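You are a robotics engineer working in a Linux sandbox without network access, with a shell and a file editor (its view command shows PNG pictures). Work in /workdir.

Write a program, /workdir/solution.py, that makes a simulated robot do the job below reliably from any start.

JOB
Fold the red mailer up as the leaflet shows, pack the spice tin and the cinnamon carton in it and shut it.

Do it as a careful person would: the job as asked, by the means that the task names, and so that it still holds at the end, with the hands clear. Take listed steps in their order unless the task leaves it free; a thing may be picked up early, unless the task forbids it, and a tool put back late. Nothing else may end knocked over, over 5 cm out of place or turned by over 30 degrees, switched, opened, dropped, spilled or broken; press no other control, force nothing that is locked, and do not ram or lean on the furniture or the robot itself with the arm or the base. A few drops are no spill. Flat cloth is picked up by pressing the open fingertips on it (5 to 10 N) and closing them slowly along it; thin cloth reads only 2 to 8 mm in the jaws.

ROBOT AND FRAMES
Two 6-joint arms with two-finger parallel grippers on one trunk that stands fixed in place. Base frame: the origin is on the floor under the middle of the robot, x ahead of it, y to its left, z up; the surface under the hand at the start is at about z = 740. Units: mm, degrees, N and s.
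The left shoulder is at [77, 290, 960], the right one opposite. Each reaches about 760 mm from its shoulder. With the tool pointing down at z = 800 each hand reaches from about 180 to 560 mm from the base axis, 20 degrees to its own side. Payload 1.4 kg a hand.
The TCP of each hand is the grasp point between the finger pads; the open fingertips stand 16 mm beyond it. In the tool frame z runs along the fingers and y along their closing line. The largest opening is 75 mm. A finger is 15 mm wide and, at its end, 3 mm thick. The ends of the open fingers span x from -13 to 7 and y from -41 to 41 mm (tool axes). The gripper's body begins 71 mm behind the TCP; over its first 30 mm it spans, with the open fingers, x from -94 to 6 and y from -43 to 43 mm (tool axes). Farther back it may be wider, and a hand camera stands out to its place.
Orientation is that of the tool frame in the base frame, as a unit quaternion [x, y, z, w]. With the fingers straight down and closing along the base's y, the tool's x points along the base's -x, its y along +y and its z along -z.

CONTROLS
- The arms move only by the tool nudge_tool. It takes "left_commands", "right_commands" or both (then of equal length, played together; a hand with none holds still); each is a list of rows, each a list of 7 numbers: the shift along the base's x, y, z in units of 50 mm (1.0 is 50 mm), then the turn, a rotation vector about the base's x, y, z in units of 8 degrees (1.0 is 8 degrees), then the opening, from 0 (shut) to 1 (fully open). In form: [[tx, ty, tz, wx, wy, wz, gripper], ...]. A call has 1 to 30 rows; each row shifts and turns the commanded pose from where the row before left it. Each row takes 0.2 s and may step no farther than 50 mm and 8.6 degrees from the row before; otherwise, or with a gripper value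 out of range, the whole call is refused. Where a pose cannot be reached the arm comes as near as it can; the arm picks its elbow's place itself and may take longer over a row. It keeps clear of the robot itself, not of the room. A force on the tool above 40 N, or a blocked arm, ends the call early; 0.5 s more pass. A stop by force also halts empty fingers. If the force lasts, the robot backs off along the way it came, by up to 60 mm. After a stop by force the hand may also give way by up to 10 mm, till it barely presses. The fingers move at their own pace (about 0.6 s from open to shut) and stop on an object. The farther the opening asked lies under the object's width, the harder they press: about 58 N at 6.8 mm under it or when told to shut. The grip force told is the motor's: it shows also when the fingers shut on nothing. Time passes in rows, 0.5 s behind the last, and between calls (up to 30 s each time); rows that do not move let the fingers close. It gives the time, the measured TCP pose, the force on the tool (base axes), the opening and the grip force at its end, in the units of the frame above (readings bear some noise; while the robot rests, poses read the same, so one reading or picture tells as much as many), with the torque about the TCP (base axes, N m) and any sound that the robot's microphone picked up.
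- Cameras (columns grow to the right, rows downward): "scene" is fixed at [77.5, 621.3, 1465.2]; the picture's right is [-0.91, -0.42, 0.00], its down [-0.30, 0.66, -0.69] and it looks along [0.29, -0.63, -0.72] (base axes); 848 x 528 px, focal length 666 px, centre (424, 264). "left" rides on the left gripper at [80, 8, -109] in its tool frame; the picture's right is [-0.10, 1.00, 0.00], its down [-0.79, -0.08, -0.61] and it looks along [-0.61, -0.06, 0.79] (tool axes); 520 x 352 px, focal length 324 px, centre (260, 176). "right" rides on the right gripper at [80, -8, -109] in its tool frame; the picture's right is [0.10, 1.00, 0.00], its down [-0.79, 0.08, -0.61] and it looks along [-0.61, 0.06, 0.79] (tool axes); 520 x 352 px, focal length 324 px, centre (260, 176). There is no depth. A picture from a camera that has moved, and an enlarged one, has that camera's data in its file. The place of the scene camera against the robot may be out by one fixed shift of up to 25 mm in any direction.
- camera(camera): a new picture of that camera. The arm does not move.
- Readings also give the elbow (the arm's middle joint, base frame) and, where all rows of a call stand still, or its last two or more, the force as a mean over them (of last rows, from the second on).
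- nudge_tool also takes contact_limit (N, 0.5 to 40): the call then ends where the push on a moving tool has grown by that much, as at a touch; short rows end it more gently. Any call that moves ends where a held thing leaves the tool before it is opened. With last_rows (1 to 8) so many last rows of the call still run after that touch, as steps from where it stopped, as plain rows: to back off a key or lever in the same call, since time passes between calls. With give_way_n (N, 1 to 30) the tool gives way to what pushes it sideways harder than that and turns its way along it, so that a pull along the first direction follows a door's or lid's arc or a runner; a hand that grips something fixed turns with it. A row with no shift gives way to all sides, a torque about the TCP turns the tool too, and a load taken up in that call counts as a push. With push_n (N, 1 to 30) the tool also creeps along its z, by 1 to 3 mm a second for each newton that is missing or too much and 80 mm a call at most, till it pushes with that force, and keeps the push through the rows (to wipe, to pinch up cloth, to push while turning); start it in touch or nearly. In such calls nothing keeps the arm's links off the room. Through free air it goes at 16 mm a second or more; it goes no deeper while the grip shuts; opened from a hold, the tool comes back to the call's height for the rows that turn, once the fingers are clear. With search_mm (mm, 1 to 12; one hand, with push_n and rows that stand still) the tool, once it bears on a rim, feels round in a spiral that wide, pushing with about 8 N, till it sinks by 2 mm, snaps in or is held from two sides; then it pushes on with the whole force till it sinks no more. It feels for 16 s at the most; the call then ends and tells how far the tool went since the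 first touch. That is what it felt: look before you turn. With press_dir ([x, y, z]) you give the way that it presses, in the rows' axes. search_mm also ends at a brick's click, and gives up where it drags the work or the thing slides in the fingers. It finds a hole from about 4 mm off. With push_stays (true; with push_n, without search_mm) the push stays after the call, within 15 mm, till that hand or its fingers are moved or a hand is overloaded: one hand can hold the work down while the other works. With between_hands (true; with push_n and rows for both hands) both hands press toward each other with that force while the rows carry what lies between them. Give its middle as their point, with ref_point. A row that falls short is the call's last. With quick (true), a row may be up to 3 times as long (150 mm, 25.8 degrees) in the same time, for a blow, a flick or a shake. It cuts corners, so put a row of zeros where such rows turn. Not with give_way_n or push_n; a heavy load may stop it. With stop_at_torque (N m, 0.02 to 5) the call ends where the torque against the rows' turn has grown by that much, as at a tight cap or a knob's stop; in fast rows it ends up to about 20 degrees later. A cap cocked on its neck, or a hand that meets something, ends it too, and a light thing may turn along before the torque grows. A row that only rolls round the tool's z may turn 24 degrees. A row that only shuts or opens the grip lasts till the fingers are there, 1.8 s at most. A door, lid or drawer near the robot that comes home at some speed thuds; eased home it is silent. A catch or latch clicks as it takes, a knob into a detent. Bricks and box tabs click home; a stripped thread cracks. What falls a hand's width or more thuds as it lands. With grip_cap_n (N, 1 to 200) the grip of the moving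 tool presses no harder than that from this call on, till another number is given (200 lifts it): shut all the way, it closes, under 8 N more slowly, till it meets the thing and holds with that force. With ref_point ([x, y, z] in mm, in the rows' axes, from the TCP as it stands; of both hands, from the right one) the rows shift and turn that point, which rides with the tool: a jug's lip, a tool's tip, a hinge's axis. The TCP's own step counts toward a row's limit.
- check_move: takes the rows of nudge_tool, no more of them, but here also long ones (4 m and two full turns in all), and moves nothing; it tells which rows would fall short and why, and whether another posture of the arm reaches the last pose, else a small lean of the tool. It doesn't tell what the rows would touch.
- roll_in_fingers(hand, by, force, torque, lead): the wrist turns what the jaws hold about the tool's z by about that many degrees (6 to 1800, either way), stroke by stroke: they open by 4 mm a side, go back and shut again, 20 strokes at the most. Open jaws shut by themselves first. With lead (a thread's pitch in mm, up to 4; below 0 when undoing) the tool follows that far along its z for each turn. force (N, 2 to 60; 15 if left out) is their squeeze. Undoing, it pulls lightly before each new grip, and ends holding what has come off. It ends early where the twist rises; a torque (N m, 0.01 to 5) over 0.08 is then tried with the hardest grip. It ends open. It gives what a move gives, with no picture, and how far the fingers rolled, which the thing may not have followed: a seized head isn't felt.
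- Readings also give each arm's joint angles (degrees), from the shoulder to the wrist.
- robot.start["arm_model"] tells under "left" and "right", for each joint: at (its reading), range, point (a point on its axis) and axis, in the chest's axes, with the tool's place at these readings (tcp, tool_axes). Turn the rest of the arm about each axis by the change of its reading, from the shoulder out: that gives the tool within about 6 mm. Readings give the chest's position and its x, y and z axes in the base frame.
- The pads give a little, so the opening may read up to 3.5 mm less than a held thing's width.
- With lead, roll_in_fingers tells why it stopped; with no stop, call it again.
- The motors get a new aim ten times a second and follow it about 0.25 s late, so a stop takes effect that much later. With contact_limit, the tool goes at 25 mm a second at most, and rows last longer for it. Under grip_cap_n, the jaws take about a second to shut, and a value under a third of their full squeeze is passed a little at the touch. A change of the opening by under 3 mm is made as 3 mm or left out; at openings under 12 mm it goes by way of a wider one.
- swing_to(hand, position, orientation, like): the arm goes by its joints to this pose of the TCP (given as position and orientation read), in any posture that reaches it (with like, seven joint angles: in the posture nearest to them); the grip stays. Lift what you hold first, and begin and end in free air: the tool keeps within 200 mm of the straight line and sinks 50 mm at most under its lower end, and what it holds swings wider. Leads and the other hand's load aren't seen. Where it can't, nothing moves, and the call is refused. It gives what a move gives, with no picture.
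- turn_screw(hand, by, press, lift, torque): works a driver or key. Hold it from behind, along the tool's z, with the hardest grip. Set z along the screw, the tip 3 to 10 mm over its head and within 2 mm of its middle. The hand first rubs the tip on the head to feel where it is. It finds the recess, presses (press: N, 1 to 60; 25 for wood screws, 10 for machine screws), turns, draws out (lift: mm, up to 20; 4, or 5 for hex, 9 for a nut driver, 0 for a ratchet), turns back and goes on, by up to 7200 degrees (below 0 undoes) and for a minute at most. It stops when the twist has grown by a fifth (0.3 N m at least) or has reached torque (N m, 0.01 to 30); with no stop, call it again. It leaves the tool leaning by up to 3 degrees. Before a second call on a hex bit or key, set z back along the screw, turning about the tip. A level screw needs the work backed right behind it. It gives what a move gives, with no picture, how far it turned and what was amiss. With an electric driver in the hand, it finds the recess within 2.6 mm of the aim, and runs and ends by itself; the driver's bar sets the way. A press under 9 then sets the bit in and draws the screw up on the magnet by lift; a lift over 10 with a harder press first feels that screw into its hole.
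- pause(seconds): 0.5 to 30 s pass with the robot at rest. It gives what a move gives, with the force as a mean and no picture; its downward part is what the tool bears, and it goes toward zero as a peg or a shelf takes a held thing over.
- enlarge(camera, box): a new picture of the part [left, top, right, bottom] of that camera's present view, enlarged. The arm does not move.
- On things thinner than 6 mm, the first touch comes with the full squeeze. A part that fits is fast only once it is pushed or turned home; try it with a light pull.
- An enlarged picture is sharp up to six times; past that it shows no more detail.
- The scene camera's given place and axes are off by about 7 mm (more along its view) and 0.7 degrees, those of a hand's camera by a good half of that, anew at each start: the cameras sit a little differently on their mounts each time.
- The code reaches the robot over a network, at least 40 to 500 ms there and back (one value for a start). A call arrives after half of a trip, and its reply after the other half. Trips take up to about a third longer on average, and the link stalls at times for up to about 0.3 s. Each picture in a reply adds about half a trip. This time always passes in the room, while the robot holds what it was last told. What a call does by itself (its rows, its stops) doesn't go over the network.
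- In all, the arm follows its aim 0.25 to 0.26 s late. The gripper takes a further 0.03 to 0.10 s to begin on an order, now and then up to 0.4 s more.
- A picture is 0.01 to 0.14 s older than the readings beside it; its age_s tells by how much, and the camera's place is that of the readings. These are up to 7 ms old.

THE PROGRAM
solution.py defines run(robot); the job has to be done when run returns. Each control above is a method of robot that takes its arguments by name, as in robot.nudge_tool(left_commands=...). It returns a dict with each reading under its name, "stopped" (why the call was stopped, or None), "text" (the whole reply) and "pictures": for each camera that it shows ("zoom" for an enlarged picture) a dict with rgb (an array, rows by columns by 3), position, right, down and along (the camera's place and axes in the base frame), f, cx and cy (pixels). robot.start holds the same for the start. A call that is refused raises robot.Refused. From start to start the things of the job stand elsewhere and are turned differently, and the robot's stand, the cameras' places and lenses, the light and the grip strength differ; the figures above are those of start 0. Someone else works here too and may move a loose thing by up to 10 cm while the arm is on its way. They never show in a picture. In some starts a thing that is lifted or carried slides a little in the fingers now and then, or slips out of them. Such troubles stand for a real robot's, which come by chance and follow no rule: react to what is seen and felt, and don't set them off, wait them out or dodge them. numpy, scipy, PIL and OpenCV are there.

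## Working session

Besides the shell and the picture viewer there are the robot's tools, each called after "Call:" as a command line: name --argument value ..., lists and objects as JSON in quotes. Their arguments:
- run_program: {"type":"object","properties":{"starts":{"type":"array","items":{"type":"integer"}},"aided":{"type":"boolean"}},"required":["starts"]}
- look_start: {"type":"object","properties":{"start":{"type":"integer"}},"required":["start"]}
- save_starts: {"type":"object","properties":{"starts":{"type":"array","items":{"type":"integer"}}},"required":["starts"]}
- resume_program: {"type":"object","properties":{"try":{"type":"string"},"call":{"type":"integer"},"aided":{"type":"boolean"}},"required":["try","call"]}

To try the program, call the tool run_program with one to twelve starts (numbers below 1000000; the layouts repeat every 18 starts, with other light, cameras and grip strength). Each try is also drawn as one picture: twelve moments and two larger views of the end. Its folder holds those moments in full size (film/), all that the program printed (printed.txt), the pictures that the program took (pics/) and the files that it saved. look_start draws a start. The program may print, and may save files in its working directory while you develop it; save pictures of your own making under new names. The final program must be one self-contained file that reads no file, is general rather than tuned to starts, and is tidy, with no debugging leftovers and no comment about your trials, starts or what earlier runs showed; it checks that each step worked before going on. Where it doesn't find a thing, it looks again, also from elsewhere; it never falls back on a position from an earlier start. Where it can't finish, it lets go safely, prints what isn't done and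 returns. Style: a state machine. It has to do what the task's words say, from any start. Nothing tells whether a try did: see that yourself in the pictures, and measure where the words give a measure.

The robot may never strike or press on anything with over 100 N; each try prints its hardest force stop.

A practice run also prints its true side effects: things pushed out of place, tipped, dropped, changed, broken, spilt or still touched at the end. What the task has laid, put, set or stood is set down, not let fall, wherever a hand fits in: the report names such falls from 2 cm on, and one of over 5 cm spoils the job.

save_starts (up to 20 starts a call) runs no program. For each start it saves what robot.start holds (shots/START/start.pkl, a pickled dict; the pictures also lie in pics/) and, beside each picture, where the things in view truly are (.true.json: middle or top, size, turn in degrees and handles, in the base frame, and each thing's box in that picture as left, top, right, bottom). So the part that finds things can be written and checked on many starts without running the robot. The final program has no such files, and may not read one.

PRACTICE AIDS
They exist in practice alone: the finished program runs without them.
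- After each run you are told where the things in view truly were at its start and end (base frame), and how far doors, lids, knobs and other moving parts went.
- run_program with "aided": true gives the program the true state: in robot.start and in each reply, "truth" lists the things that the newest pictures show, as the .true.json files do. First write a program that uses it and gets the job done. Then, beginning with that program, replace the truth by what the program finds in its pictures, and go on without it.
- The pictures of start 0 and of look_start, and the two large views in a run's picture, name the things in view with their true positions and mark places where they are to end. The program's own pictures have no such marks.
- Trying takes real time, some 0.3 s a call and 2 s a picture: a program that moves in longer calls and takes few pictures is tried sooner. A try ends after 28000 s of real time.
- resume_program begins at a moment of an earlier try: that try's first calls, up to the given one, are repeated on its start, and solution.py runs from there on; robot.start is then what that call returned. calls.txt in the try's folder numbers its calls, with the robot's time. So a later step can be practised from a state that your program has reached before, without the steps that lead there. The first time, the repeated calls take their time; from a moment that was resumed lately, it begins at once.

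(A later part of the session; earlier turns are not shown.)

```bash
cd /workdir && cat src/d_hands.py
```

```text
# ---------------------------------------------------------------- hand poses
# Poses in the mailer's frame are written for the left hand; `sided` mirrors them for the right.

BENCH = vec(385, 0, 0)
FLIP = np.diag([1.0, -1, 1, 1])
SETTING_TIME = 4


def sided(hand, T):
    return T if hand == "left" else FLIP @ T @ FLIP


def flat_hand(lean, swing=0.0, forward=0.0):
    """Fingers closing along v and camera to the front; tipped to the front, leant out, then swung round to the front."""
    return rot(Z, swing) @ rot(X, -lean) @ rot(Y, -forward) @ DOWN


def edge_hand(lean, forward=0.0):
    """Fingers closing along u and camera to the side; leant out to the side, then to the front."""
    return rot(Y, -forward) @ rot(X, -lean) @ frame(-Z, Y)


def overhand(lean):
    """Like edge_hand, but with the camera on the inner side, where the fingers have their straight edge."""
    return edge_hand(lean) @ rot(Z, 180)


def tip_at(point, rotation, tip=TIP):
    return pose(np.asarray(point, float) - rotation @ tip, rotation)


def finger(rotation, direction, opening=OPEN):
    """The tip, in the tool's frame, of the finger that lies farther in this direction."""
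    return TIP + np.sign(rotation[:, 1] @ direction) * opening / 2 * Y


def standing(u, v, rotation):
    """The pose with the fingertips' lower corner on the card."""
    return tip_at((u, v, CARD), rotation, vec(0.5 - 5.5 * np.sign(rotation[2, 0]), 0, TIP[2]))


def front_hold(angle, radius=26):
    """The pose that pinches the front wall, standing at this angle, with the fingertips this far from its crease."""
    return about(vec(-HALF_DEPTH, 0, CARD / 2), Y, angle - 90) @ tip_at((-HALF_DEPTH, 58, radius), edge_hand(30))


def astride(v, z, lean, opening=SHUT):
    """The pose for work on a side wall, given by where the inner fingertip is."""
    rotation = flat_hand(lean, 0, 22)
    return tip_at((-22, v, z), rotation, finger(rotation, -Y, opening))


def upright_by(angle):
    """The direction that is tipped by this angle from straight up toward the front."""
    return vec(-sin(angle), 0, cos(angle))


def on_lid(angle, radius, v, out=CARD / 2):
    """A point on the outside of the lid, lowered by this angle, this far from its hinge."""
    return vec(HALF_DEPTH, v, HEIGHT + CARD / 2) + radius * upright_by(angle) + out * upright_by(angle - 90)


def raised(T, height):
    return pose(height * Z) @ T


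def backed(T, distance):
    """The pose drawn back along the fingers."""
    return T @ pose(-distance * Z)


def down(newtons):
    return -newtons * Z


def laid(place, height=0.0):
    return pose((*place[:2], TABLE + height), rot(Z, place[2]))


def grasp(lean):
    """The pose, in a pack's frame, that holds it across its middle, leaning toward the camera's side."""
    return tip_at((0, 0, 11), flat_hand(0, 0, lean))


def clear_of_lid(u):
    """How far a hand that reaches into the mailer at u has to lean to the front for its wrist to clear the upright lid."""
    return np.degrees(np.arcsin(np.clip((u + 28) / 190, 0, 0.5)))


def bearing(hand, place):
    """The direction, in degrees, in which this arm reaches out to a place."""
    return np.degrees(np.arctan2(place[1] - SIGN[hand] * 300, place[0] - 60))


def nearer_hand(place):
    return "left" if place[1] > 0 else "right"


def easiest(options, ease, enough=10):
    """The first option that is easy enough, or else the one that comes nearest to that."""
    return max(options, key=lambda option: min(ease(option), enough))


def wing_reach(place):
    """With the flat blank at this place: the hand nearer to a wing, how far it tips back to prise it, and the room left."""
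    def ease(tip_back):
        return min(room(hand, laid(place) @ sided(hand, tip_at((190, 110, 12), flat_hand(-rock, 0, tip_back)))) for rock in (0, 22))

    hand = min(HANDS, key=lambda side: np.linalg.norm(apply(laid(place), (190, SIGN[side] * 143, 0))[:2] - (77, SIGN[side] * 290)))
    return hand, easiest((5, 12, 20), ease, 6), max(map(ease, (5, 12, 20)))


def handiness(place):
    """Above 0 where the flat blank has a wing within reach and leaves both hands room in front of the trunk."""
    return min(wing_reach(place)[2] - 5, (place[0] - 215 * abs(sin(place[2])) - 230) / 2)


# ---------------------------------------------------------------- moves and looks that the steps share

class Hands:
    def __init__(self, robot):
        self.rig = Rig(robot)
        self.holder = self.load = None
        self.last_seen, self.set_in = {}, set()

    @property
    def belief(self):
        return self.rig.belief

    def angle(self, crease):
        return self.belief.angles[crease]

    def at(self, hand, T):
        return self.belief.box @ sided(hand, T)

    def towards(self, hand, direction):
        return self.belief.box[:3, :3] @ (vec(1, SIGN[hand], 1) * direction)

    def room(self, hand, *poses):
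        return min(room(hand, self.at(hand, T)) for T in poses)

    def unturned(self, hand):
        """The turn that takes most of the mailer's heading out of a hand's pose."""
        return rot(Z, -0.6 * SIGN[hand] * self.belief.place[2])

    def is_at(self, place, shift, turn):
        miss = self.belief.place - place
        return np.hypot(*miss[:2]) < shift and abs(miss[2]) < turn

    def has_card(self, hand):
        return 0.8 < self.rig.width(hand) < 8

    def go(self, hand, *poses, **options):
        return self.rig.path(hand).to(*[self.at(hand, T) for T in poses], **options)

    def swing(self, hand, goal, **options):
        """The path to a pose in the base frame that rolls the wrist the way its joint can go."""
        path = self.rig.path(hand)
        start = path.last[0]
        _, _, axes, angles = arm_posture(hand, start)
        roll = arm_posture(hand, goal)[3][5] - angles[5]
        if abs(roll) > 110:
            path.to(pose((start + goal)[:3, 3] / 2, rot(axes[5], roll / 2) @ start[:3, :3]), **options)
        return path.to(goal, **options)

    def press(self, hand, T, newtons, grip=SHUT):
        """The path that comes down gently on the card at T and presses on it."""
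        return (self.go(hand, raised(T, 70), grip=grip).to(self.at(hand, raised(T, 12)))
                .to(self.at(hand, raised(T, -2)), step=5).to(self.at(hand, T), push=down(newtons)))

    def braced(self, path):
        """Plays one hand's path while the other, which holds the mailer, counters its sideways push."""
        T, opening, force = self.rig.row[OTHER[path.hand]]
        rows = [(T, opening, force * Z - push * (1, 1, 0)) for _, _, push in path.rows]
        self.rig.run(path, Path(OTHER[path.hand], rows[-1], rows))

    def rise(self, hand, height):
        path = self.rig.path(hand)
        return path.to(path.last[0]).to(raised(path.last[0], height))

    def let_go(self, hand):
        """Opens a hand a little and draws it back along its fingers, then up."""
        rig = self.rig
        rig.relax(hand, rig.row[hand][1])
        start = rig.row[hand][0]
        rig.try_run(rig.path(hand).stay(0.4).stay(0.6, grip=min(rig.width(hand) + 14, OPEN)), grip_cap_n=200)
        if start[2, 3] < TABLE + 190:
            ways = [[backed(start, back), raised(backed(start, back), up)] for back in (70, 35, 0) for up in (90, 50, 20)]
            rig.try_run(rig.path(hand).to(*easiest(ways, lambda way: min(room(hand, T) for T in way), 2), step=20))

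    # ------------------------------------------------------------ the mailer

    def lookout(self, hand):
        return tip_at((0, 215, 160), self.unturned(hand) @ edge_hand(4))

    def measure(self, views, shift, expected):
        """Fits the mailer's place and the creases named, each given as (expected, least, most). Tells if it fits."""
        belief, before = self.belief, (self.belief.state.copy(), self.belief.cov.copy())
        creases = {name.replace("_", " "): angles for name, angles in expected.items()}
        for name, (angle, _, _) in creases.items():
            belief.expect_angle(name, angle, 5)
        belief.expect_place(belief.place, min(shift, 40), min(shift / 3, 10))
        if shift > 40:
            belief.expect_place(belief.search_place(views, belief.place, shift, 54), 40, 10)
        for _ in range(2 if creases else 1):
            if 8 < shift <= 40:
                belief.expect_place(belief.search_place(views, belief.place, 42, 18), 6, 2)
            for name, (_, least, most) in creases.items():
                belief.scan_angle(views, name, np.arange(least, most + 1, 4.0))
        fits = [belief.fit(view, belief.search_place([view], belief.place, 42, 6) if shift > 40 else None) for view in views]
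        if any(share > 0.6 and count > 25 for share, count in fits):
            return True
        belief.state, belief.cov = before
        for view in views:
            belief.aim_view(view)
        return False

    def inspect(self, hands=HANDS, shift=6, **expected):
        views = [self.rig.look(hand) for hand in hands]
        require(self.measure(views, shift, expected) or self.measure(views, 30, expected), "the mailer is not where it should be")

    def look_over(self, **options):
        self.rig.run(*[self.swing(hand, self.at(hand, self.lookout(hand)), grip=SHUT) for hand in HANDS])
        self.inspect(**options)

    def look_at_lid(self, **expected):
        self.rig.run(*[self.go(hand, tip_at((10, 150, 230), edge_hand(22)), grip=OPEN) for hand in HANDS])
        self.inspect(shift=12, **expected)

    def overview(self, x=340, y=140, yaw=0):
        """Takes both hands high over the table and gives their pictures."""
        rig = self.rig
        rig.run(*[self.swing(hand, pose((x, SIGN[hand] * y, 1000), flat_hand(0, SIGN[hand] * yaw)), grip=OPEN) for hand in HANDS])
        for hand in HANDS:
            if np.linalg.norm(rig.lag(hand)) > 12:
                rig.restart(hand, OPEN)
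        return [rig.look(hand) for hand in HANDS]

    def find_mailer(self, **expected):
        for viewpoint in ((340, 140), (290, 150, -20), (330, 260, -60)):
            if self.measure(self.overview(*viewpoint) + [self.rig.look("scene")], 224, expected):
                return
        raise Snag("the mailer is nowhere to be seen")

    def hold_front(self, hand, angle=86):
        """Pinches the front wall upright and presses the mailer down on the bench; the other hand then lets go of it."""
        rig, belief, before = self.rig, self.belief, self.holder
        if before == hand:
            return
        first = min(self.angle("front"), angle)
        rig.run(self.go(hand, pose(80 * upright_by(90 - first)) @ front_hold(first), grip=40)
                .to(self.at(hand, front_hold(first)), step=25).stay(1.0, grip=SHUT))
        require(self.has_card(hand), "the front wall is not in the jaws")
        if before is None and not (first > 80 and self.is_at(BENCH, 12, 3)):
            rig.run(self.go(hand, front_hold(angle), push=down(4)))
            belief.expect_place(BENCH, 8, 3)
            belief.expect_angle("front", angle, 0.5)
            rig.run(self.go(hand, front_hold(angle), push=down(3), step=10, turn=3))
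        rig.run(self.go(hand, front_hold(angle), push=down(18)))
        self.release_front()
        self.holder = hand

    def release_front(self):
        if self.holder:
            path, self.holder = self.rig.path(self.holder), None
            self.rig.run(path.to(path.last[0]).stay(0.6, grip=40).to(raised(path.last[0], 80)))

    def prise(self, hand, flap, edge, outward, camera_side, tip_back, most):
        """One open finger pins the card, the other pinches a flat flap's edge and rocks it up; it stays a little raised."""
        rig, gap = self.rig, 6
        upright = rot(np.cross(Z, camera_side), tip_back) @ frame(-Z, camera_side)
        pin, bite = edge + (gap - OPEN) * outward + CARD * Z, OPEN - gap

        def rocked(angle, opening=OPEN):
            return tip_at(pin, rot(np.cross(outward, Z), angle) @ upright, finger(upright, -outward, opening) + 4 * X)

        def pinching(angle, opening):
            return trim @ self.at(hand, rocked(angle, opening))

        def settle(first):
            """Rocks the hand from this angle until the pinning finger takes the load from the one on the table."""
            rig.run(rig.path(hand).to(raised(pinching(first, OPEN), 10), step=8).to(raised(pinching(first, OPEN), 3), step=5))
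            for angle in np.arange(first, 2.5):
                rig.run(rig.path(hand).to(pinching(angle, OPEN), step=5, push=down(12)).stay(0.2))
                if np.cross(self.towards(hand, outward), Z) @ rig.reading[hand + "_ft_torque"] < -0.1:
                    break
            return settle(first - 4) if angle == first > -12 else angle

        most = next((a for a in range(most, 16, -4) if self.room(hand, rocked(a)) > 5), 16)
        rig.run(self.go(hand, raised(rocked(0), 100), raised(rocked(0), 60), grip=OPEN))
        self.inspect([hand], 8)
        level = -2
        for attempt in range(5):
            if self.angle(flap) > (7 if attempt else 14):
                return
            rig.run(self.go(hand, raised(rocked(level - 3), 14), step=25))
            trim = pose(rig.lag(hand) * (1, 1, 0))
            level = settle(level - 3.5)
            for start, angle in ((level - 0.5, 20), (level, most)):
                rig.try_run(rig.path(hand).to(pinching(start, OPEN), push=down(18)).to(pinching(start, bite), push=down(18), grip=bite - 3)
                            .stay(0.6).stay(1.0, grip=bite - 22), grip_cap_n=11)
                rig.try_run(rig.path(hand).to(pinching(start + 4, bite), push=down(18), turn=2)
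                            .to(pinching(angle, bite - angle / 8), push=down(18)).stay(0.2))
                rig.try_run(rig.path(hand).stay(0.4, grip=OPEN).to(pinching(angle / 2, OPEN), push=down(6)))
            rig.run(self.rise(hand, 15).to(self.at(hand, raised(rocked(0), 60))), grip_cap_n=200)
            self.inspect([hand], 4, **{flap: (9, 0, 60)})
        require(self.angle(flap) > 7, f"the {flap} does not come off the table")

    def take_wing(self, hand, beside):
        """Pinches a wing of the upright lid, while the other hand plays the path beside."""
        hold = self.wing_hold(self.angle("back"), min(self.angle(hand + " wing"), 20))
        self.rig.run(self.go(hand, pose((-50, 30, 0)) @ backed(hold, 60), backed(hold, 60), grip=OPEN), beside)
        self.rig.run(self.go(hand, hold, step=25).stay(1.0, grip=SHUT))
        require(self.has_card(hand), "the lid's wing is not in the jaws")
        return hold

    def wing_hold(self, back, wing):
        poses = panel_poses({"back": back, "lid": self.angle("lid"), "left wing": wing})
        return poses["left wing"] @ tip_at((188, 108, CARD / 2), rot(Y, 90) @ edge_hand(50))

    def leave_wing(self, hand, hold):
        outside = backed(hold, 60)
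        self.rig.run(self.rig.path(hand).stay(0.4, grip=OPEN).to(self.at(hand, outside), self.at(hand, pose((-60, 30, 0)) @ outside)))

    # ------------------------------------------------------------ the packs

    def stand_by(self, hand):
        return self.swing(hand, pose((350, SIGN[hand] * 270, 930), flat_hand(0, -SIGN[hand] * 45)), grip=OPEN)

    def in_mailer(self, place):
        """A pack's place in the mailer's frame."""
        u, v, _ = apply(inv(self.belief.box), (*place[:2], TABLE))
        return vec(u, v, (place[2] - self.belief.place[2]) % 180)

    def is_inside(self, place):
        return self.angle("front") > 80 and (abs(self.in_mailer(place)[:2]) < (HALF_DEPTH, HALF_WIDTH)).all()

    def grip_for(self, hand, place):
        """How best to take a pack: the place with its heading turned to suit the wrist, the lean, and the room left."""
        def ease(option):
            hold = laid(option[0]) @ grasp(option[1])
            return min(room(hand, hold), room(hand, raised(hold, 45)), 12 + option[1])

        options = [(vec(*place[:2], place[2] + turn), lean) for lean in (14, 22, 8, 30, 0, -10) for turn in (0, 180)]
        best = easiest(options, ease)
        return (*best, ease(best))

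    def close_look(self, hand, ware, place, aside):
        """Brings a hand's camera over a place, or this far aside from it to shift any glare, and gives what it sees of the pack."""
        if self.is_inside(place):
            self.rig.run(self.go(hand, self.lookout(hand), tip_at((-10, 52, 145), edge_hand(1, 7)), grip=OPEN))
            view = self.rig.look(hand)
            self.rig.run(self.go(hand, self.lookout(hand)))
            self.measure([view], 6, {})
            return ware.sight(view, inside=True)
        turned, lean, _ = self.grip_for(hand, place)
        headings = (turned[2], bearing(hand, place), bearing(hand, place) - SIGN[hand] * 60)
        viewpoints = [laid((*place[:2], heading)) @ grasp(tilt) @ pose((back, aside, -105))
                      for back in (50, 100, 150) for heading in headings for tilt in (min(lean, 14), 20, -10)]
        viewpoint = easiest(viewpoints, lambda T: room(hand, T), 6)
        self.rig.run(self.swing(hand, viewpoint, grip=OPEN))
        return ware.sight(self.rig.look(hand))

    def clues(self, ware):
        """Places where the pack may be: where it was last, then what ever more pictures show."""
        if ware.name in self.last_seen:
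            yield self.belief.place if ware.name in self.set_in else self.last_seen[ware.name]
        for viewpoint in ((330, 330), (340, 200, 50), (290, 150, -20), (300, 400, -50)):
            views = self.overview(*viewpoint) + [self.rig.look("scene")]
            for place, misfit in sorted((ware.sight(view) for view in views), key=lambda sighting: sighting[1]):
                if place is not None:
                    yield place

    def find(self, ware):
        """The pack's place as a hand's camera sees it from close by, and that hand."""
        for place in self.clues(ware):
            for aside, tolerance in ((0, 2.5), (40, 3), (-40, 4.5)):
                if not (170 < place[0] < 760 and abs(place[1]) < 680):
                    break
                aim, hand = place, nearer_hand(place)
                place, misfit = self.close_look(hand, ware, aim, aside)
                if place is None:
                    break
                if misfit < (6 if self.is_inside(place) else tolerance) and np.linalg.norm((place - aim)[:2]) < 45:
                    self.last_seen[ware.name] = place
                    return place, hand
        raise Snag(f"the {ware.name} is nowhere to be seen")

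    def rake(self, hand, place):
        """Presses shut fingertips on a pack that is out of reach and draws it nearer. Gives where it should then be."""
        way = -vec(cos(bearing(hand, place)), sin(bearing(hand, place)), 0)
        distance = easiest(range(30, 121, 15), lambda far: self.grip_for(hand, place + far * way)[2], 14)
        touches = [laid((*place[:2], bearing(hand, place))) @ tip_at((0, 0, Ware.THICK), flat_hand(-SIGN[hand] * lean, -SIGN[hand] * 90))
                   for lean in (20, 35, 50, 60)]
        touch = easiest(touches, lambda T: min(room(hand, T), room(hand, raised(T, 40))))
        drawn = pose(distance * way) @ touch
        self.rig.run(self.swing(hand, raised(touch, 40), grip=SHUT).to(raised(touch, 8), step=15).to(touch, step=4, push=down(5))
                     .to(drawn, step=8, push=down(5) + 2 * way).stay(0.2).to(raised(drawn, 50), step=15))
        return place + distance * way

    def fetch(self, ware):
        """Finds a pack and, where it lies too far out, draws it within reach. Gives its place and the hand to take it."""
        for _ in range(4):
            place, hand = self.find(ware)
            if place[0] < 450 or self.is_inside(place) or self.grip_for(hand, place)[2] > 4:
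                return place, hand
            self.last_seen[ware.name] = self.rake(hand, place)
        raise Snag(f"the {ware.name} is out of reach")

    def has_ware(self, hand, ware):
        return abs(self.rig.width(hand) - ware.width) < 7

    def take(self, hand, ware, hold, opening=OPEN):
        """Shuts the jaws on a pack at this pose of the base frame and lifts it a little."""
        rig = self.rig
        self.set_in.discard(ware.name)
        rig.run(self.swing(hand, backed(hold, 45), grip=opening).to(hold, step=10))
        require(rig.lag(hand)[2] > -5, f"a finger came down on the {ware.name}")
        rig.run(rig.path(hand).stay(1.4, grip=SHUT), grip_cap_n=20)
        self.load = (hand, ware, hold)
        self.carry(rig.path(hand).to(raised(hold, 22), step=10))

    def carry(self, path):
        hand, ware, _ = self.load
        try:
            self.rig.run(path, carrying=True)
        finally:
            tool = self.rig.tool(hand)
            self.last_seen[ware.name] = vec(*tool[:2, 3], np.degrees(np.arctan2(-tool[0, 1], tool[1, 1])))
        require(self.has_ware(hand, ware), f"the {ware.name} is not in the jaws")

    def set_down(self, T, spread):
        """Lowers the pack until it bears, opens the jaws by this much and draws them out along the fingers."""
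        rig, (hand, ware, _) = self.rig, self.load
        self.carry(rig.path(hand).to(T, step=5, push=down(3)).stay(0.4))
        require(rig.lag(hand)[2] > -16, f"the {ware.name} came down on something")
        self.load = None
        rig.run(rig.path(hand).stay(0.8, grip=rig.width(hand) + spread).to(backed(T, 25), step=8).to(backed(T, 70), step=15), grip_cap_n=200)

    def put_back(self):
        """Returns a pack that is still in the jaws to where it was taken from."""
        if self.load and self.has_ware(*self.load[:2]):
            hand, _, hold = self.load
            self.rig.relax(hand, SHUT)
            over = [raised(T, TABLE + 115 - T[2, 3]) for T in (self.rig.tool(hand), hold)]
            self.carry(self.rig.path(hand).to(*over, raised(hold, 12), step=20))
            self.set_down(hold, 12)
        self.load = None
```

```bash
cd /workdir && cat dev/build.py dev/harness.py dev/mk2.sh dev/tr.sh
```

```text
"""build.py [extra.py ...] [--resume RUN CALL] [--begin STATE] [--stop a,b] [--final]"""
import sys,glob,pickle,base64,zlib
a=sys.argv[1:]
def opt(n,k):
    if n not in a: return None
    i=a.index(n);v=a[i+1:i+1+k];del a[i:i+1+k];return v
res,beg,stop,final=opt('--resume',2),opt('--begin',1),opt('--stop',1),opt('--final',0)
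src=''.join(open(f).read() for f in sorted(glob.glob('src/*.py')))
if final is None:
    R=None
    if res:
        run=sorted(glob.glob('runs/%s*'%res[0]))[-1];R=base64.b64encode(zlib.compress(pickle.load(open(run+'/snaps.pkl','rb'))[int(res[1])])).decode();print(run)
    src+='\nRESUME=%r\nBEGIN=%r\nSTOP=%r\n'%(R,beg and beg[0],stop[0].split(',') if stop else [])+open('dev/harness.py').read()+''.join('\n'+open('dev/'+f).read() for f in a)
compile(src,'solution.py','exec');open('solution.py','w').write(src)
import pickle,base64,zlib,traceback
np.set_printoptions(precision=1,suppress=True,linewidth=200)
class Dev:
    """wraps the robot: counts calls, keeps truth, writes trace"""
    def __init__(s,robot):
        s.robot=robot;s.start=robot.start;s.Refused=robot.Refused;s.n=0;s.truth={};s.t=open('trace.txt','w');s.snaps={};s.job=None;s.note(robot.start);s.pics=[]
    def note(s,r):
        for t in r.get('truth',[]): s.truth[t['name'].replace('red mailer ','')]=t
    def angles(s):
        if 'red mailer' not in s.truth: return ''
        ab=lambda n:''.join(w[0] for w in n.split()).upper() if ' ' in n else n
        m=s.truth['red mailer']
        return f"[{m['centre'][0]:.0f} {m['centre'][1]:.0f} {m['centre'][2]:.0f} {m['yaw']+90:.0f} t{m['tilt']}] "+s.changed()
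    def changed(s):
        ab=lambda n:''.join(w[0] for w in n.split()).upper() if ' ' in n else n
        out=[];old=s.__dict__.setdefault('shown',{})
        for n,t in sorted(s.truth.items()):
            if 'now' in t and abs(t['now']-old.get(n,0))>1.4: out.append(f"{ab(n)}={t['now']:.0f}");old[n]=t['now']
            if n in('spice tin','cinnamon carton'):
                c=np.r_[t['centre'],t['yaw'],t['tilt']]
                if abs(c-old.get(n,0)).max()>1.5:
                    m=s.truth['red mailer'];q=(c[:3]-(*m['centre'][:2],740))@rot(Z,m['yaw']+90);old[n]=c
                    out.append(f"{n.split()[1]}{c.astype(int)}"+(f"in{q.round().astype(int)}" if abs(q[:2]).max()<120 else ''))
        return ' '.join(out)
    def log(s,t):
        p=s.__dict__.pop('pending',None)
        if p:
            g=s.job.rig;Bi=inv(g.belief.box)
            for h in HANDS: p=p.replace('{LAG'+h+'}','lag%s'%np.round(g.lag(h)@Bi[:3,:3].T).astype(int))
            s.t.write(p+'\n')
        if t and '{LAG' in t: s.pending=t
        elif t: s.t.write(t+'\n')
        s.t.flush()
    def __getattr__(s,name):
        def f(**kw):
            s.log('');r=getattr(s.robot,name)(**kw);s.n+=1;s.note(r);g=s.job.rig;old=g.reading;g.reading={**old,**r};t=f"{s.n:3d} {r.get('time_s',0):5.1f} {caller() if name=='nudge_tool' else name} "
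            Bi=inv(g.belief.box)
            for h in HANDS:
                if h+'_commands' in kw: t+=f"{h[0]}:{np.round(apply(Bi@g.tool(h),TIP)).astype(int)} {'{LAG'+h+'}'} F{np.round(r[h+'_wrist_force']@Bi[:3,:3].T).astype(int)} w{r[h+'_gripper_width']:.0f} "+(f"T{np.round(100*np.array(r[h+'_ft_torque'])@Bi[:3,:3].T).astype(int)} " if caller()=='settle' else '')
            if 'camera' in kw: t+=kw['camera']+' '
            for k,v in r.items():
                if (v is not None) and not(k.startswith(('left_','right_','chest','left joints','right joints')) or k in('time_s','text','pictures','truth','arm_model','taken')): t+=f"<{k}:{str(v)[:75]}> "
            for w in('click','thud','crack','sound','hear'):
                if w in r.get('text','') and w not in t: i=r['text'].index(w);t+=f"<TEXT {r['text'][max(0,i-30):i+40]!r}> "
            s.log(t+(s.angles() if 'camera' not in kw else ''));g.reading=old
            return r
        return f
    def snap(s,state):
        j=s.job;g=j.rig
        d=dict(job={k:v for k,v in j.__dict__.items() if k not in('rig','step','load')},belief=g.belief.__dict__,aim=g.aim,row=g.row,sense=g.sense,clicks=g.clicks,reading={k:v for k,v in g.reading.items() if k not in('pictures','truth','text')},truth=s.truth,n=s.n,state=state)
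        s.snaps[s.n]=pickle.dumps(d);pickle.dump(s.snaps,open('snaps.pkl','wb'));s.log(f'--- {state} @{s.n}')
import sys
def caller():
    f=sys._getframe(2)
    while f.f_code.co_name in('call','send','run','braced','try_run','carry'): f=f.f_back
    return f.f_code.co_name
_fit=Belief.fit
def fit_dbg(self,view,guess=None):
    DEV.log('')
    r=_fit(self,view,guess);im=np.ascontiguousarray(view.rgb[...,::-1].astype(np.uint8))
    for sl in folded_slabs(self.box,self.angles): cv2.polylines(im,[np.round((np.clip(view.pixel(sl[1]),-2000,2000)-.5)*8).astype(np.int32)],1,(0,255,255),1,cv2.LINE_AA,3)
    cv2.imwrite(f'fit_{DEV.n:03d}_{view.camera}.jpg',im)
    DEV.log(f"    fit {r[0]:.2f}/{r[1]} {self.place} "+' '.join(f"{''.join(w[0] for w in n.split())}={a:.0f}" for n,a in self.angles.items() if abs(a)>1.5))
    return r
Belief.fit=fit_dbg
def shot(cam='scene',P=(0,0,40),half=170):
    g=DEV.job.rig
    if cam!='scene': return DEV.camera(camera=cam)
    v=View.__new__(View);v.__dict__.update(DEV.job.scene_view);P=apply(g.belief.box,P);u=v.pixel(P);w=half*v.f/((P-v.pose[:3,3])@v.pose[:3,2])
    DEV.enlarge(camera='scene',box=[int(x) for x in(max(0,u[0]-w*1.6),max(0,u[1]-w),min(848,u[0]+w*1.6),min(528,u[1]+w))])
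class Halt(Exception): pass
_sight=Ware.sight
def sight_dbg(self,view,inside=False):
    r=_sight(self,view,inside);DEV.log('');t=DEV.truth.get(self.name)
    DEV.log(f"    sight {self.name[:5]} {view.camera} {r[0]} mis {r[1]:.1f}"+(f" err {r[0][:2]-t['centre'][:2]}" if t and r[0] is not None else ''))
    return r
Ware.sight=sight_dbg
_print=print
def print(*a): DEV.log('!!! '+' '.join(map(str,a)));_print(f'@{DEV.n}',*[str(x)[:150] for x in a])
def run(robot):
    global DEV
    DEV=Dev(robot)
    if RESUME:
        d=pickle.loads(zlib.decompress(base64.b64decode(RESUME)));job=Job.__new__(Job)
        job.__dict__.update(snagged=False,holder=None,load=None,last_seen={},set_in=set(),visits=dict.fromkeys(STEPS,0),near_edge=d['job'].get('table_edge',200),far_edge=600,creased=True);d['job'].pop('bench',None);job.__dict__.update(d['job']);job.visits={**dict.fromkeys(STEPS,0),**job.visits}
        g=job.rig=Rig.__new__(Rig);g.robot=DEV;g.reading=d['reading'];g.aim,g.row,g.sense=d['aim'],d['row'],d['sense'];g.clicks=d.get('clicks',0);g.belief=Belief.__new__(Belief);g.belief.__dict__.update(d['belief'])
        DEV.truth=d['truth'];DEV.n=d['n'];job.state=BEGIN or d['state'];job.visits[job.state]=max(job.visits[job.state]-1,0)
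    else:
        job=Job(DEV);v=job.rig.view('scene');v.rgb=v.smooth=v.card=None;job.scene_view=v.__dict__
    DEV.job=job
    step=job.step
    def traced():
        DEV.snap(job.state)
        if job.state in STOP or job.visits[job.state]>MAXV+2*job.state.startswith(('pack','prise','centre')): raise Halt
        return step()
    job.step=traced
    try: job.work()
    except Halt: pass
    except Exception: DEV.log(traceback.format_exc());_print(traceback.format_exc().strip().splitlines()[-1][:160], "in", [f.name for f in traceback.extract_tb(sys.exc_info()[2])][3:])
    DEV.log('--- end');again={k:v for k,v in job.visits.items() if v>1+(k in('pack_tin','pack_carton','centre','pack_tight','lay_blank','crease_back','press_lid'))+(k=='pack_tin')}
    if again: _print('again',again)
MAXV=6
#!/bin/bash
# parallel mock on all (or given) starts
cd /workdir; S=(${@:-$(seq 0 17)}); h=$(( (${#S[@]}+1)/2 ))
OMP_NUM_THREADS=1 MOCKDIR=/tmp/mock python3 dev/mock.py ${S[@]:0:$h} > /tmp/m1.txt 2>&1 &
OMP_NUM_THREADS=1 MOCKDIR=/tmp/mock2 python3 dev/mock.py ${S[@]:$h} > /tmp/m2.txt 2>&1; wait
cat /tmp/m1.txt /tmp/m2.txt | python3 -c "
import sys,re,collections
d=collections.OrderedDict();ok=[]
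for l in sys.stdin:
    l=l.rstrip()
    m=re.match(r'start (\d+) (\d+)s',l)
    if m: ok.append(m[1]+':'+m[2]+'s');continue
    m=re.match(r'(\D+?) (\d+:-?\d+@.*)',l)
    if m: d.setdefault(m[1],[]).extend(m[2].split())
    elif not re.match(r'\d+s \d+ calls',l): print(l)
print(*ok)
for k,v in d.items(): print(k,*sorted(v,key=lambda x:float(x.split(':')[1].split('@')[0]))[:5],'(%d)'%len(v))
"
#!/bin/bash
# tr.sh RUN [from-call] [to-call] [width]
cd /workdir; [ "$1" = last ] && r=$(ls -d runs/* | tail -1) || r=$(ls -d runs/$1 runs/$1* 2>/dev/null | head -1)
python3 - $r ${2:-0} ${3:-9999} ${4:-170} <<'P'
import sys,re
r,a,b,w=sys.argv[1],*map(int,sys.argv[2:]);n=0
for l in open(r+'/trace.txt'):
    m=re.match(r' *(\d+) +[\d.]+ (.*)',l)
    if m: n=int(m[1]);l=f'{n} {m[2]}'
    if not a<=n<=b or re.search(r' camera \w+ *(<.*)?$',l) or l.startswith('  File'): continue
    l=re.sub(r' +',' ',re.sub(r'\[ +','[',l.strip()));l=re.sub(r' [lr](fe|be|o|t|i)=(90|89|91)','',l).replace(' 741 ',' ').replace(' t0]',']');l=re.sub(r'<stops so far[^>]*> ?','',l)
    print(l[:w])
P
```

```bash
cd /workdir && cat src/c_motion.py && python3 dev/build.py && timeout 500 dev/mk2.sh 0 5 6 7 14 15 | cut -c1-200
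```

```text
# ---------------------------------------------------------------- moving the arms

class Snag(Exception):
    """A step did not go as planned."""


def require(condition, otherwise):
    if not condition:
        raise Snag(otherwise)


STIFFNESS = vec(80, 80, 80, 20, 15, 10)
FRICTION = vec(0.12, 0.5, 0.4, 0.2, 0.28, 0.2)
OPEN, SHUT = 75.0, 0.0
TIP = vec(2, 0, 16)


def row_size(a, b):
    return vec(np.linalg.norm(b[:3, 3] - a[:3, 3]), np.linalg.norm(turn_between(a, b)))


class Path:
    """Rows for one hand: the true pose wanted, the opening, and the force that the fingertips are to exert."""

    def __init__(self, hand, last, rows=()):
        self.hand, self.last, self.rows = hand, last, list(rows)

    def to(self, *poses, step=42, turn=7.5, grip=None, push=(0, 0, 0)):
        for goal in poses:
            start, opening, force = self.last
            count = int(np.ceil(max(*row_size(start, goal) / (step, turn), np.linalg.norm(force - push) / 4, 1)))
            self.rows += [(blend(start, goal, share), opening if grip is None else grip, force + share * (push - force))
                          for share in np.arange(1, count + 1) / count]
            self.last = self.rows[-1]
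        return self

    def stay(self, seconds, grip=None):
        self.last = (self.last[0], self.last[1] if grip is None else grip, self.last[2])
        self.rows += [self.last] * int(round(seconds / 0.2))
        return self


class Rig:
    """The two arms and their cameras, driven in true poses."""

    def __init__(self, robot):
        self.robot, self.reading = robot, dict(robot.start)
        self.belief = Belief({hand: inv(self.read(hand)) @ self.view(hand).told for hand in HANDS})
        self.aim, self.row, self.sense, self.clicks = {}, {}, {}, 0
        for hand in HANDS:
            self.restart(hand, self.width(hand))

    def restart(self, hand, opening):
        """Takes the motors' aim to be where the hand stands, as it is at the start and after a stop."""
        self.aim[hand], self.sense[hand] = self.read(hand), np.zeros(6)
        self.relax(hand, opening)

    def relax(self, hand, opening):
        """Lets the next path begin where the hand stands, with no force."""
        self.row[hand] = (self.tool(hand), opening, np.zeros(3))

    def call(self, control, **arguments):
        reply = getattr(self.robot, control)(**arguments)
        self.clicks += str(reply.get("heard")).count("click")
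        self.reading.update(reply)
        return reply

    def read(self, hand):
        return pose(self.reading[hand + "_position"], Rotation.from_quat(self.reading[hand + "_orientation"]).as_matrix())

    def tool(self, hand):
        return self.belief.true_tool(hand, self.read(hand))

    def width(self, hand):
        return self.reading[hand + "_gripper_width"]

    def lag(self, hand):
        """From where the fingertips are to where they should be."""
        return apply(self.row[hand][0], TIP) - apply(self.tool(hand), TIP)

    def view(self, camera):
        return View(camera, self.reading["pictures"][camera])

    def look(self, camera):
        self.call("camera", camera=camera)
        view = self.view(camera)
        self.belief.aim_view(view)
        return view

    def path(self, hand):
        return Path(hand, self.row[hand])

    def aims(self, hand, rows):
        """The motors' aims for these rows: offset so that the soft joints overcome their friction and exert the force."""
        aims, sense = [], self.sense[hand]
        before = arm_posture(hand, self.belief.reading_for(hand, self.row[hand][0]))[3]
        for goal, _, force in rows:
            aim = self.belief.reading_for(hand, goal)
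            _, points, axes, angles = arm_posture(hand, aim)
            sense, before = np.clip(sense + (angles - before) / 0.35, -1, 1), angles
            torques = (axes * np.cross(apply(aim, TIP) - points, force)).sum(1) / 1000
            for point, axis, offset in reversed(list(zip(points, axes, np.degrees(torques / STIFFNESS) + FRICTION * sense))):
                aim = about(point, axis, offset) @ aim
            if arm_posture(hand, aim)[0] < -7:
                raise Snag(f"the {hand} hand cannot reach {np.round(goal[:3, 3])}")
            aims.append((aim, sense))
        return aims

    def steps(self, rows):
        """The rows cut into steps that nudge_tool takes: for each the number of its row and the aims at its end."""
        plans = {hand: self.aims(hand, rows[hand]) for hand in rows}
        steps, before = [], dict(self.aim)
        for number in range(len(next(iter(rows.values())))):
            aims = {hand: plans[hand][number][0] for hand in rows}
            parts = 1 + int(max(np.max(row_size(before[hand], aims[hand]) / (49.5, 8.5)) for hand in rows))
            steps += [(number, {hand: blend(before[hand], aims[hand], part / parts) for hand in rows})
                      for part in range(1, parts + 1)]
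            before = aims
        return steps, plans

    def send(self, steps, rows, options):
        """One call of nudge_tool. Gives its reply, and how many of the steps it began."""
        before, commands = dict(self.aim), {hand: [] for hand in rows}
        for number, aims in steps:
            for hand, aim in aims.items():
                commands[hand].append([*(aim - before[hand])[:3, 3] / 50, *turn_between(before[hand], aim) / 8,
                                       rows[hand][number][1] / OPEN])
            before = aims
        reply = self.call("nudge_tool", **{hand + "_commands": np.array(commands[hand]).tolist() for hand in rows}, **options)
        short = {hand: str(reply[key]) for key in reply for hand in rows if key.startswith(hand + " hand out of reach")}
        row = re.search(r"row (\d+)", reply["stopped"] or "".join(short.values()))
        count = min(int(row[1]), len(steps)) if row else len(steps)
        before = steps[count - 2][1] if count > 1 else dict(self.aim)
        number, aims = steps[count - 1]
        self.aim.update(aims)
        self.row.update({hand: rows[hand][number] for hand in rows})
        for hand, text in short.items():
            missing = vec(*re.search(r"short by ([\d.]+) mm and ([\d.]+) deg", text).groups())
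            shares = 1 - np.minimum(missing / (row_size(before[hand], aims[hand]) + 1e-6), 1)
            self.aim[hand] = pose(blend(before[hand], aims[hand], shares[0])[:3, 3], blend(before[hand], aims[hand], shares[1])[:3, :3])
            goal = [aims[hand] for row, aims in steps if row == number][-1]
            if (row_size(self.aim[hand], goal) > (16, 10)).any():
                raise Snag(f"the {hand} hand falls short: {text}")
        return reply, count

    def run(self, *paths, carrying=False, **options):
        """Plays the paths together. Card that springs out of the jaws is no reason to stop; a lost load is."""
        length = max(len(path.rows) for path in paths)
        rows = {path.hand: path.rows + [path.last] * (length - len(path.rows)) for path in paths}
        while length:
            steps, plans = self.steps(rows)
            reply, count = self.send(steps[:30], rows, options)
            done = steps[count - 1][0] + 1
            self.sense.update({hand: plans[hand][done - 1][1] for hand in rows})
            if count < len(steps) and count == 30:
                done = steps[count][0]
            if reply["stopped"]:
                done -= 1
                rows = {hand: rows.get(hand, [self.row[hand]] * length) for hand in HANDS}
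                for hand in HANDS:
                    self.restart(hand, self.row[hand][1])
                if carrying or "held thing" not in reply["stopped"]:
                    raise Snag(f"a move ended early: {reply['stopped']}")
            rows, length = {hand: rest[done:] for hand, rest in rows.items()}, length - done

    def try_run(self, path, **options):
        """Plays a path that may well end early; the other hand then takes up its hold again."""
        hold = self.path(OTHER[path.hand]).stay(0.2)
        try:
            self.run(path, **options)
        except Snag:
            self.run(hold)

    def wait(self, seconds):
        self.call("pause", seconds=seconds)
start 0 @314 The mailer is folded, packed and shut.
again {'crease_back': 3}
start 5 @324 The mailer is folded, packed and shut.
again {'crease_back': 3}
start 6 @324 The mailer is folded, packed and shut.
again {'crease_back': 3}
start 7 @339 The mailer is folded, packed and shut.
again {'crease_back': 3, 'pack_carton': 3}
start 14 @324 The mailer is folded, packed and shut.
again {'crease_back': 3}
start 15 @332 The mailer is folded, packed and shut.
again {'crease_back': 3, 'pack_carton': 3}

prise_wing/prise left reach 0:7@39 (1)
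raise_front/scoop_front left plate 0:1@112 6:1@122 7:1@132 14:1@122 15:1@122 (6)
pack_tin/pack/fetch/find/close_look right lid 6:3@207 7:3@217 5:4@207 14:4@207 15:4@207 (6)
pack_tin/pack/slide right lid 5:2@210 6:2@210 7:2@220 15:3@210 14:4@210 (6)
pack_carton/pack/put_in/set_down right lid 0:0@217 5:0@227 6:0@227 7:0@237 14:0@227 (6)
pack_carton/pack/fetch/find/close_look right lid 5:5@229 6:5@229 7:5@239 15:5@229 14:6@229 (6)
pack_tight/pack/fetch/find/close_look right lid 5:5@232 6:5@232 7:6@247 14:6@232 15:7@240 (6)
fold_tuck right reach 7:5@266 14:7@251 15:7@259 0:8@241 6:8@251 (6)
pack_carton/pack/put_in right lid 7:7@235 5:8@225 6:8@225 14:8@225 15:8@225 (5)
pack_carton/pack/slide right lid 7:2@242 15:3@235 (2)
```

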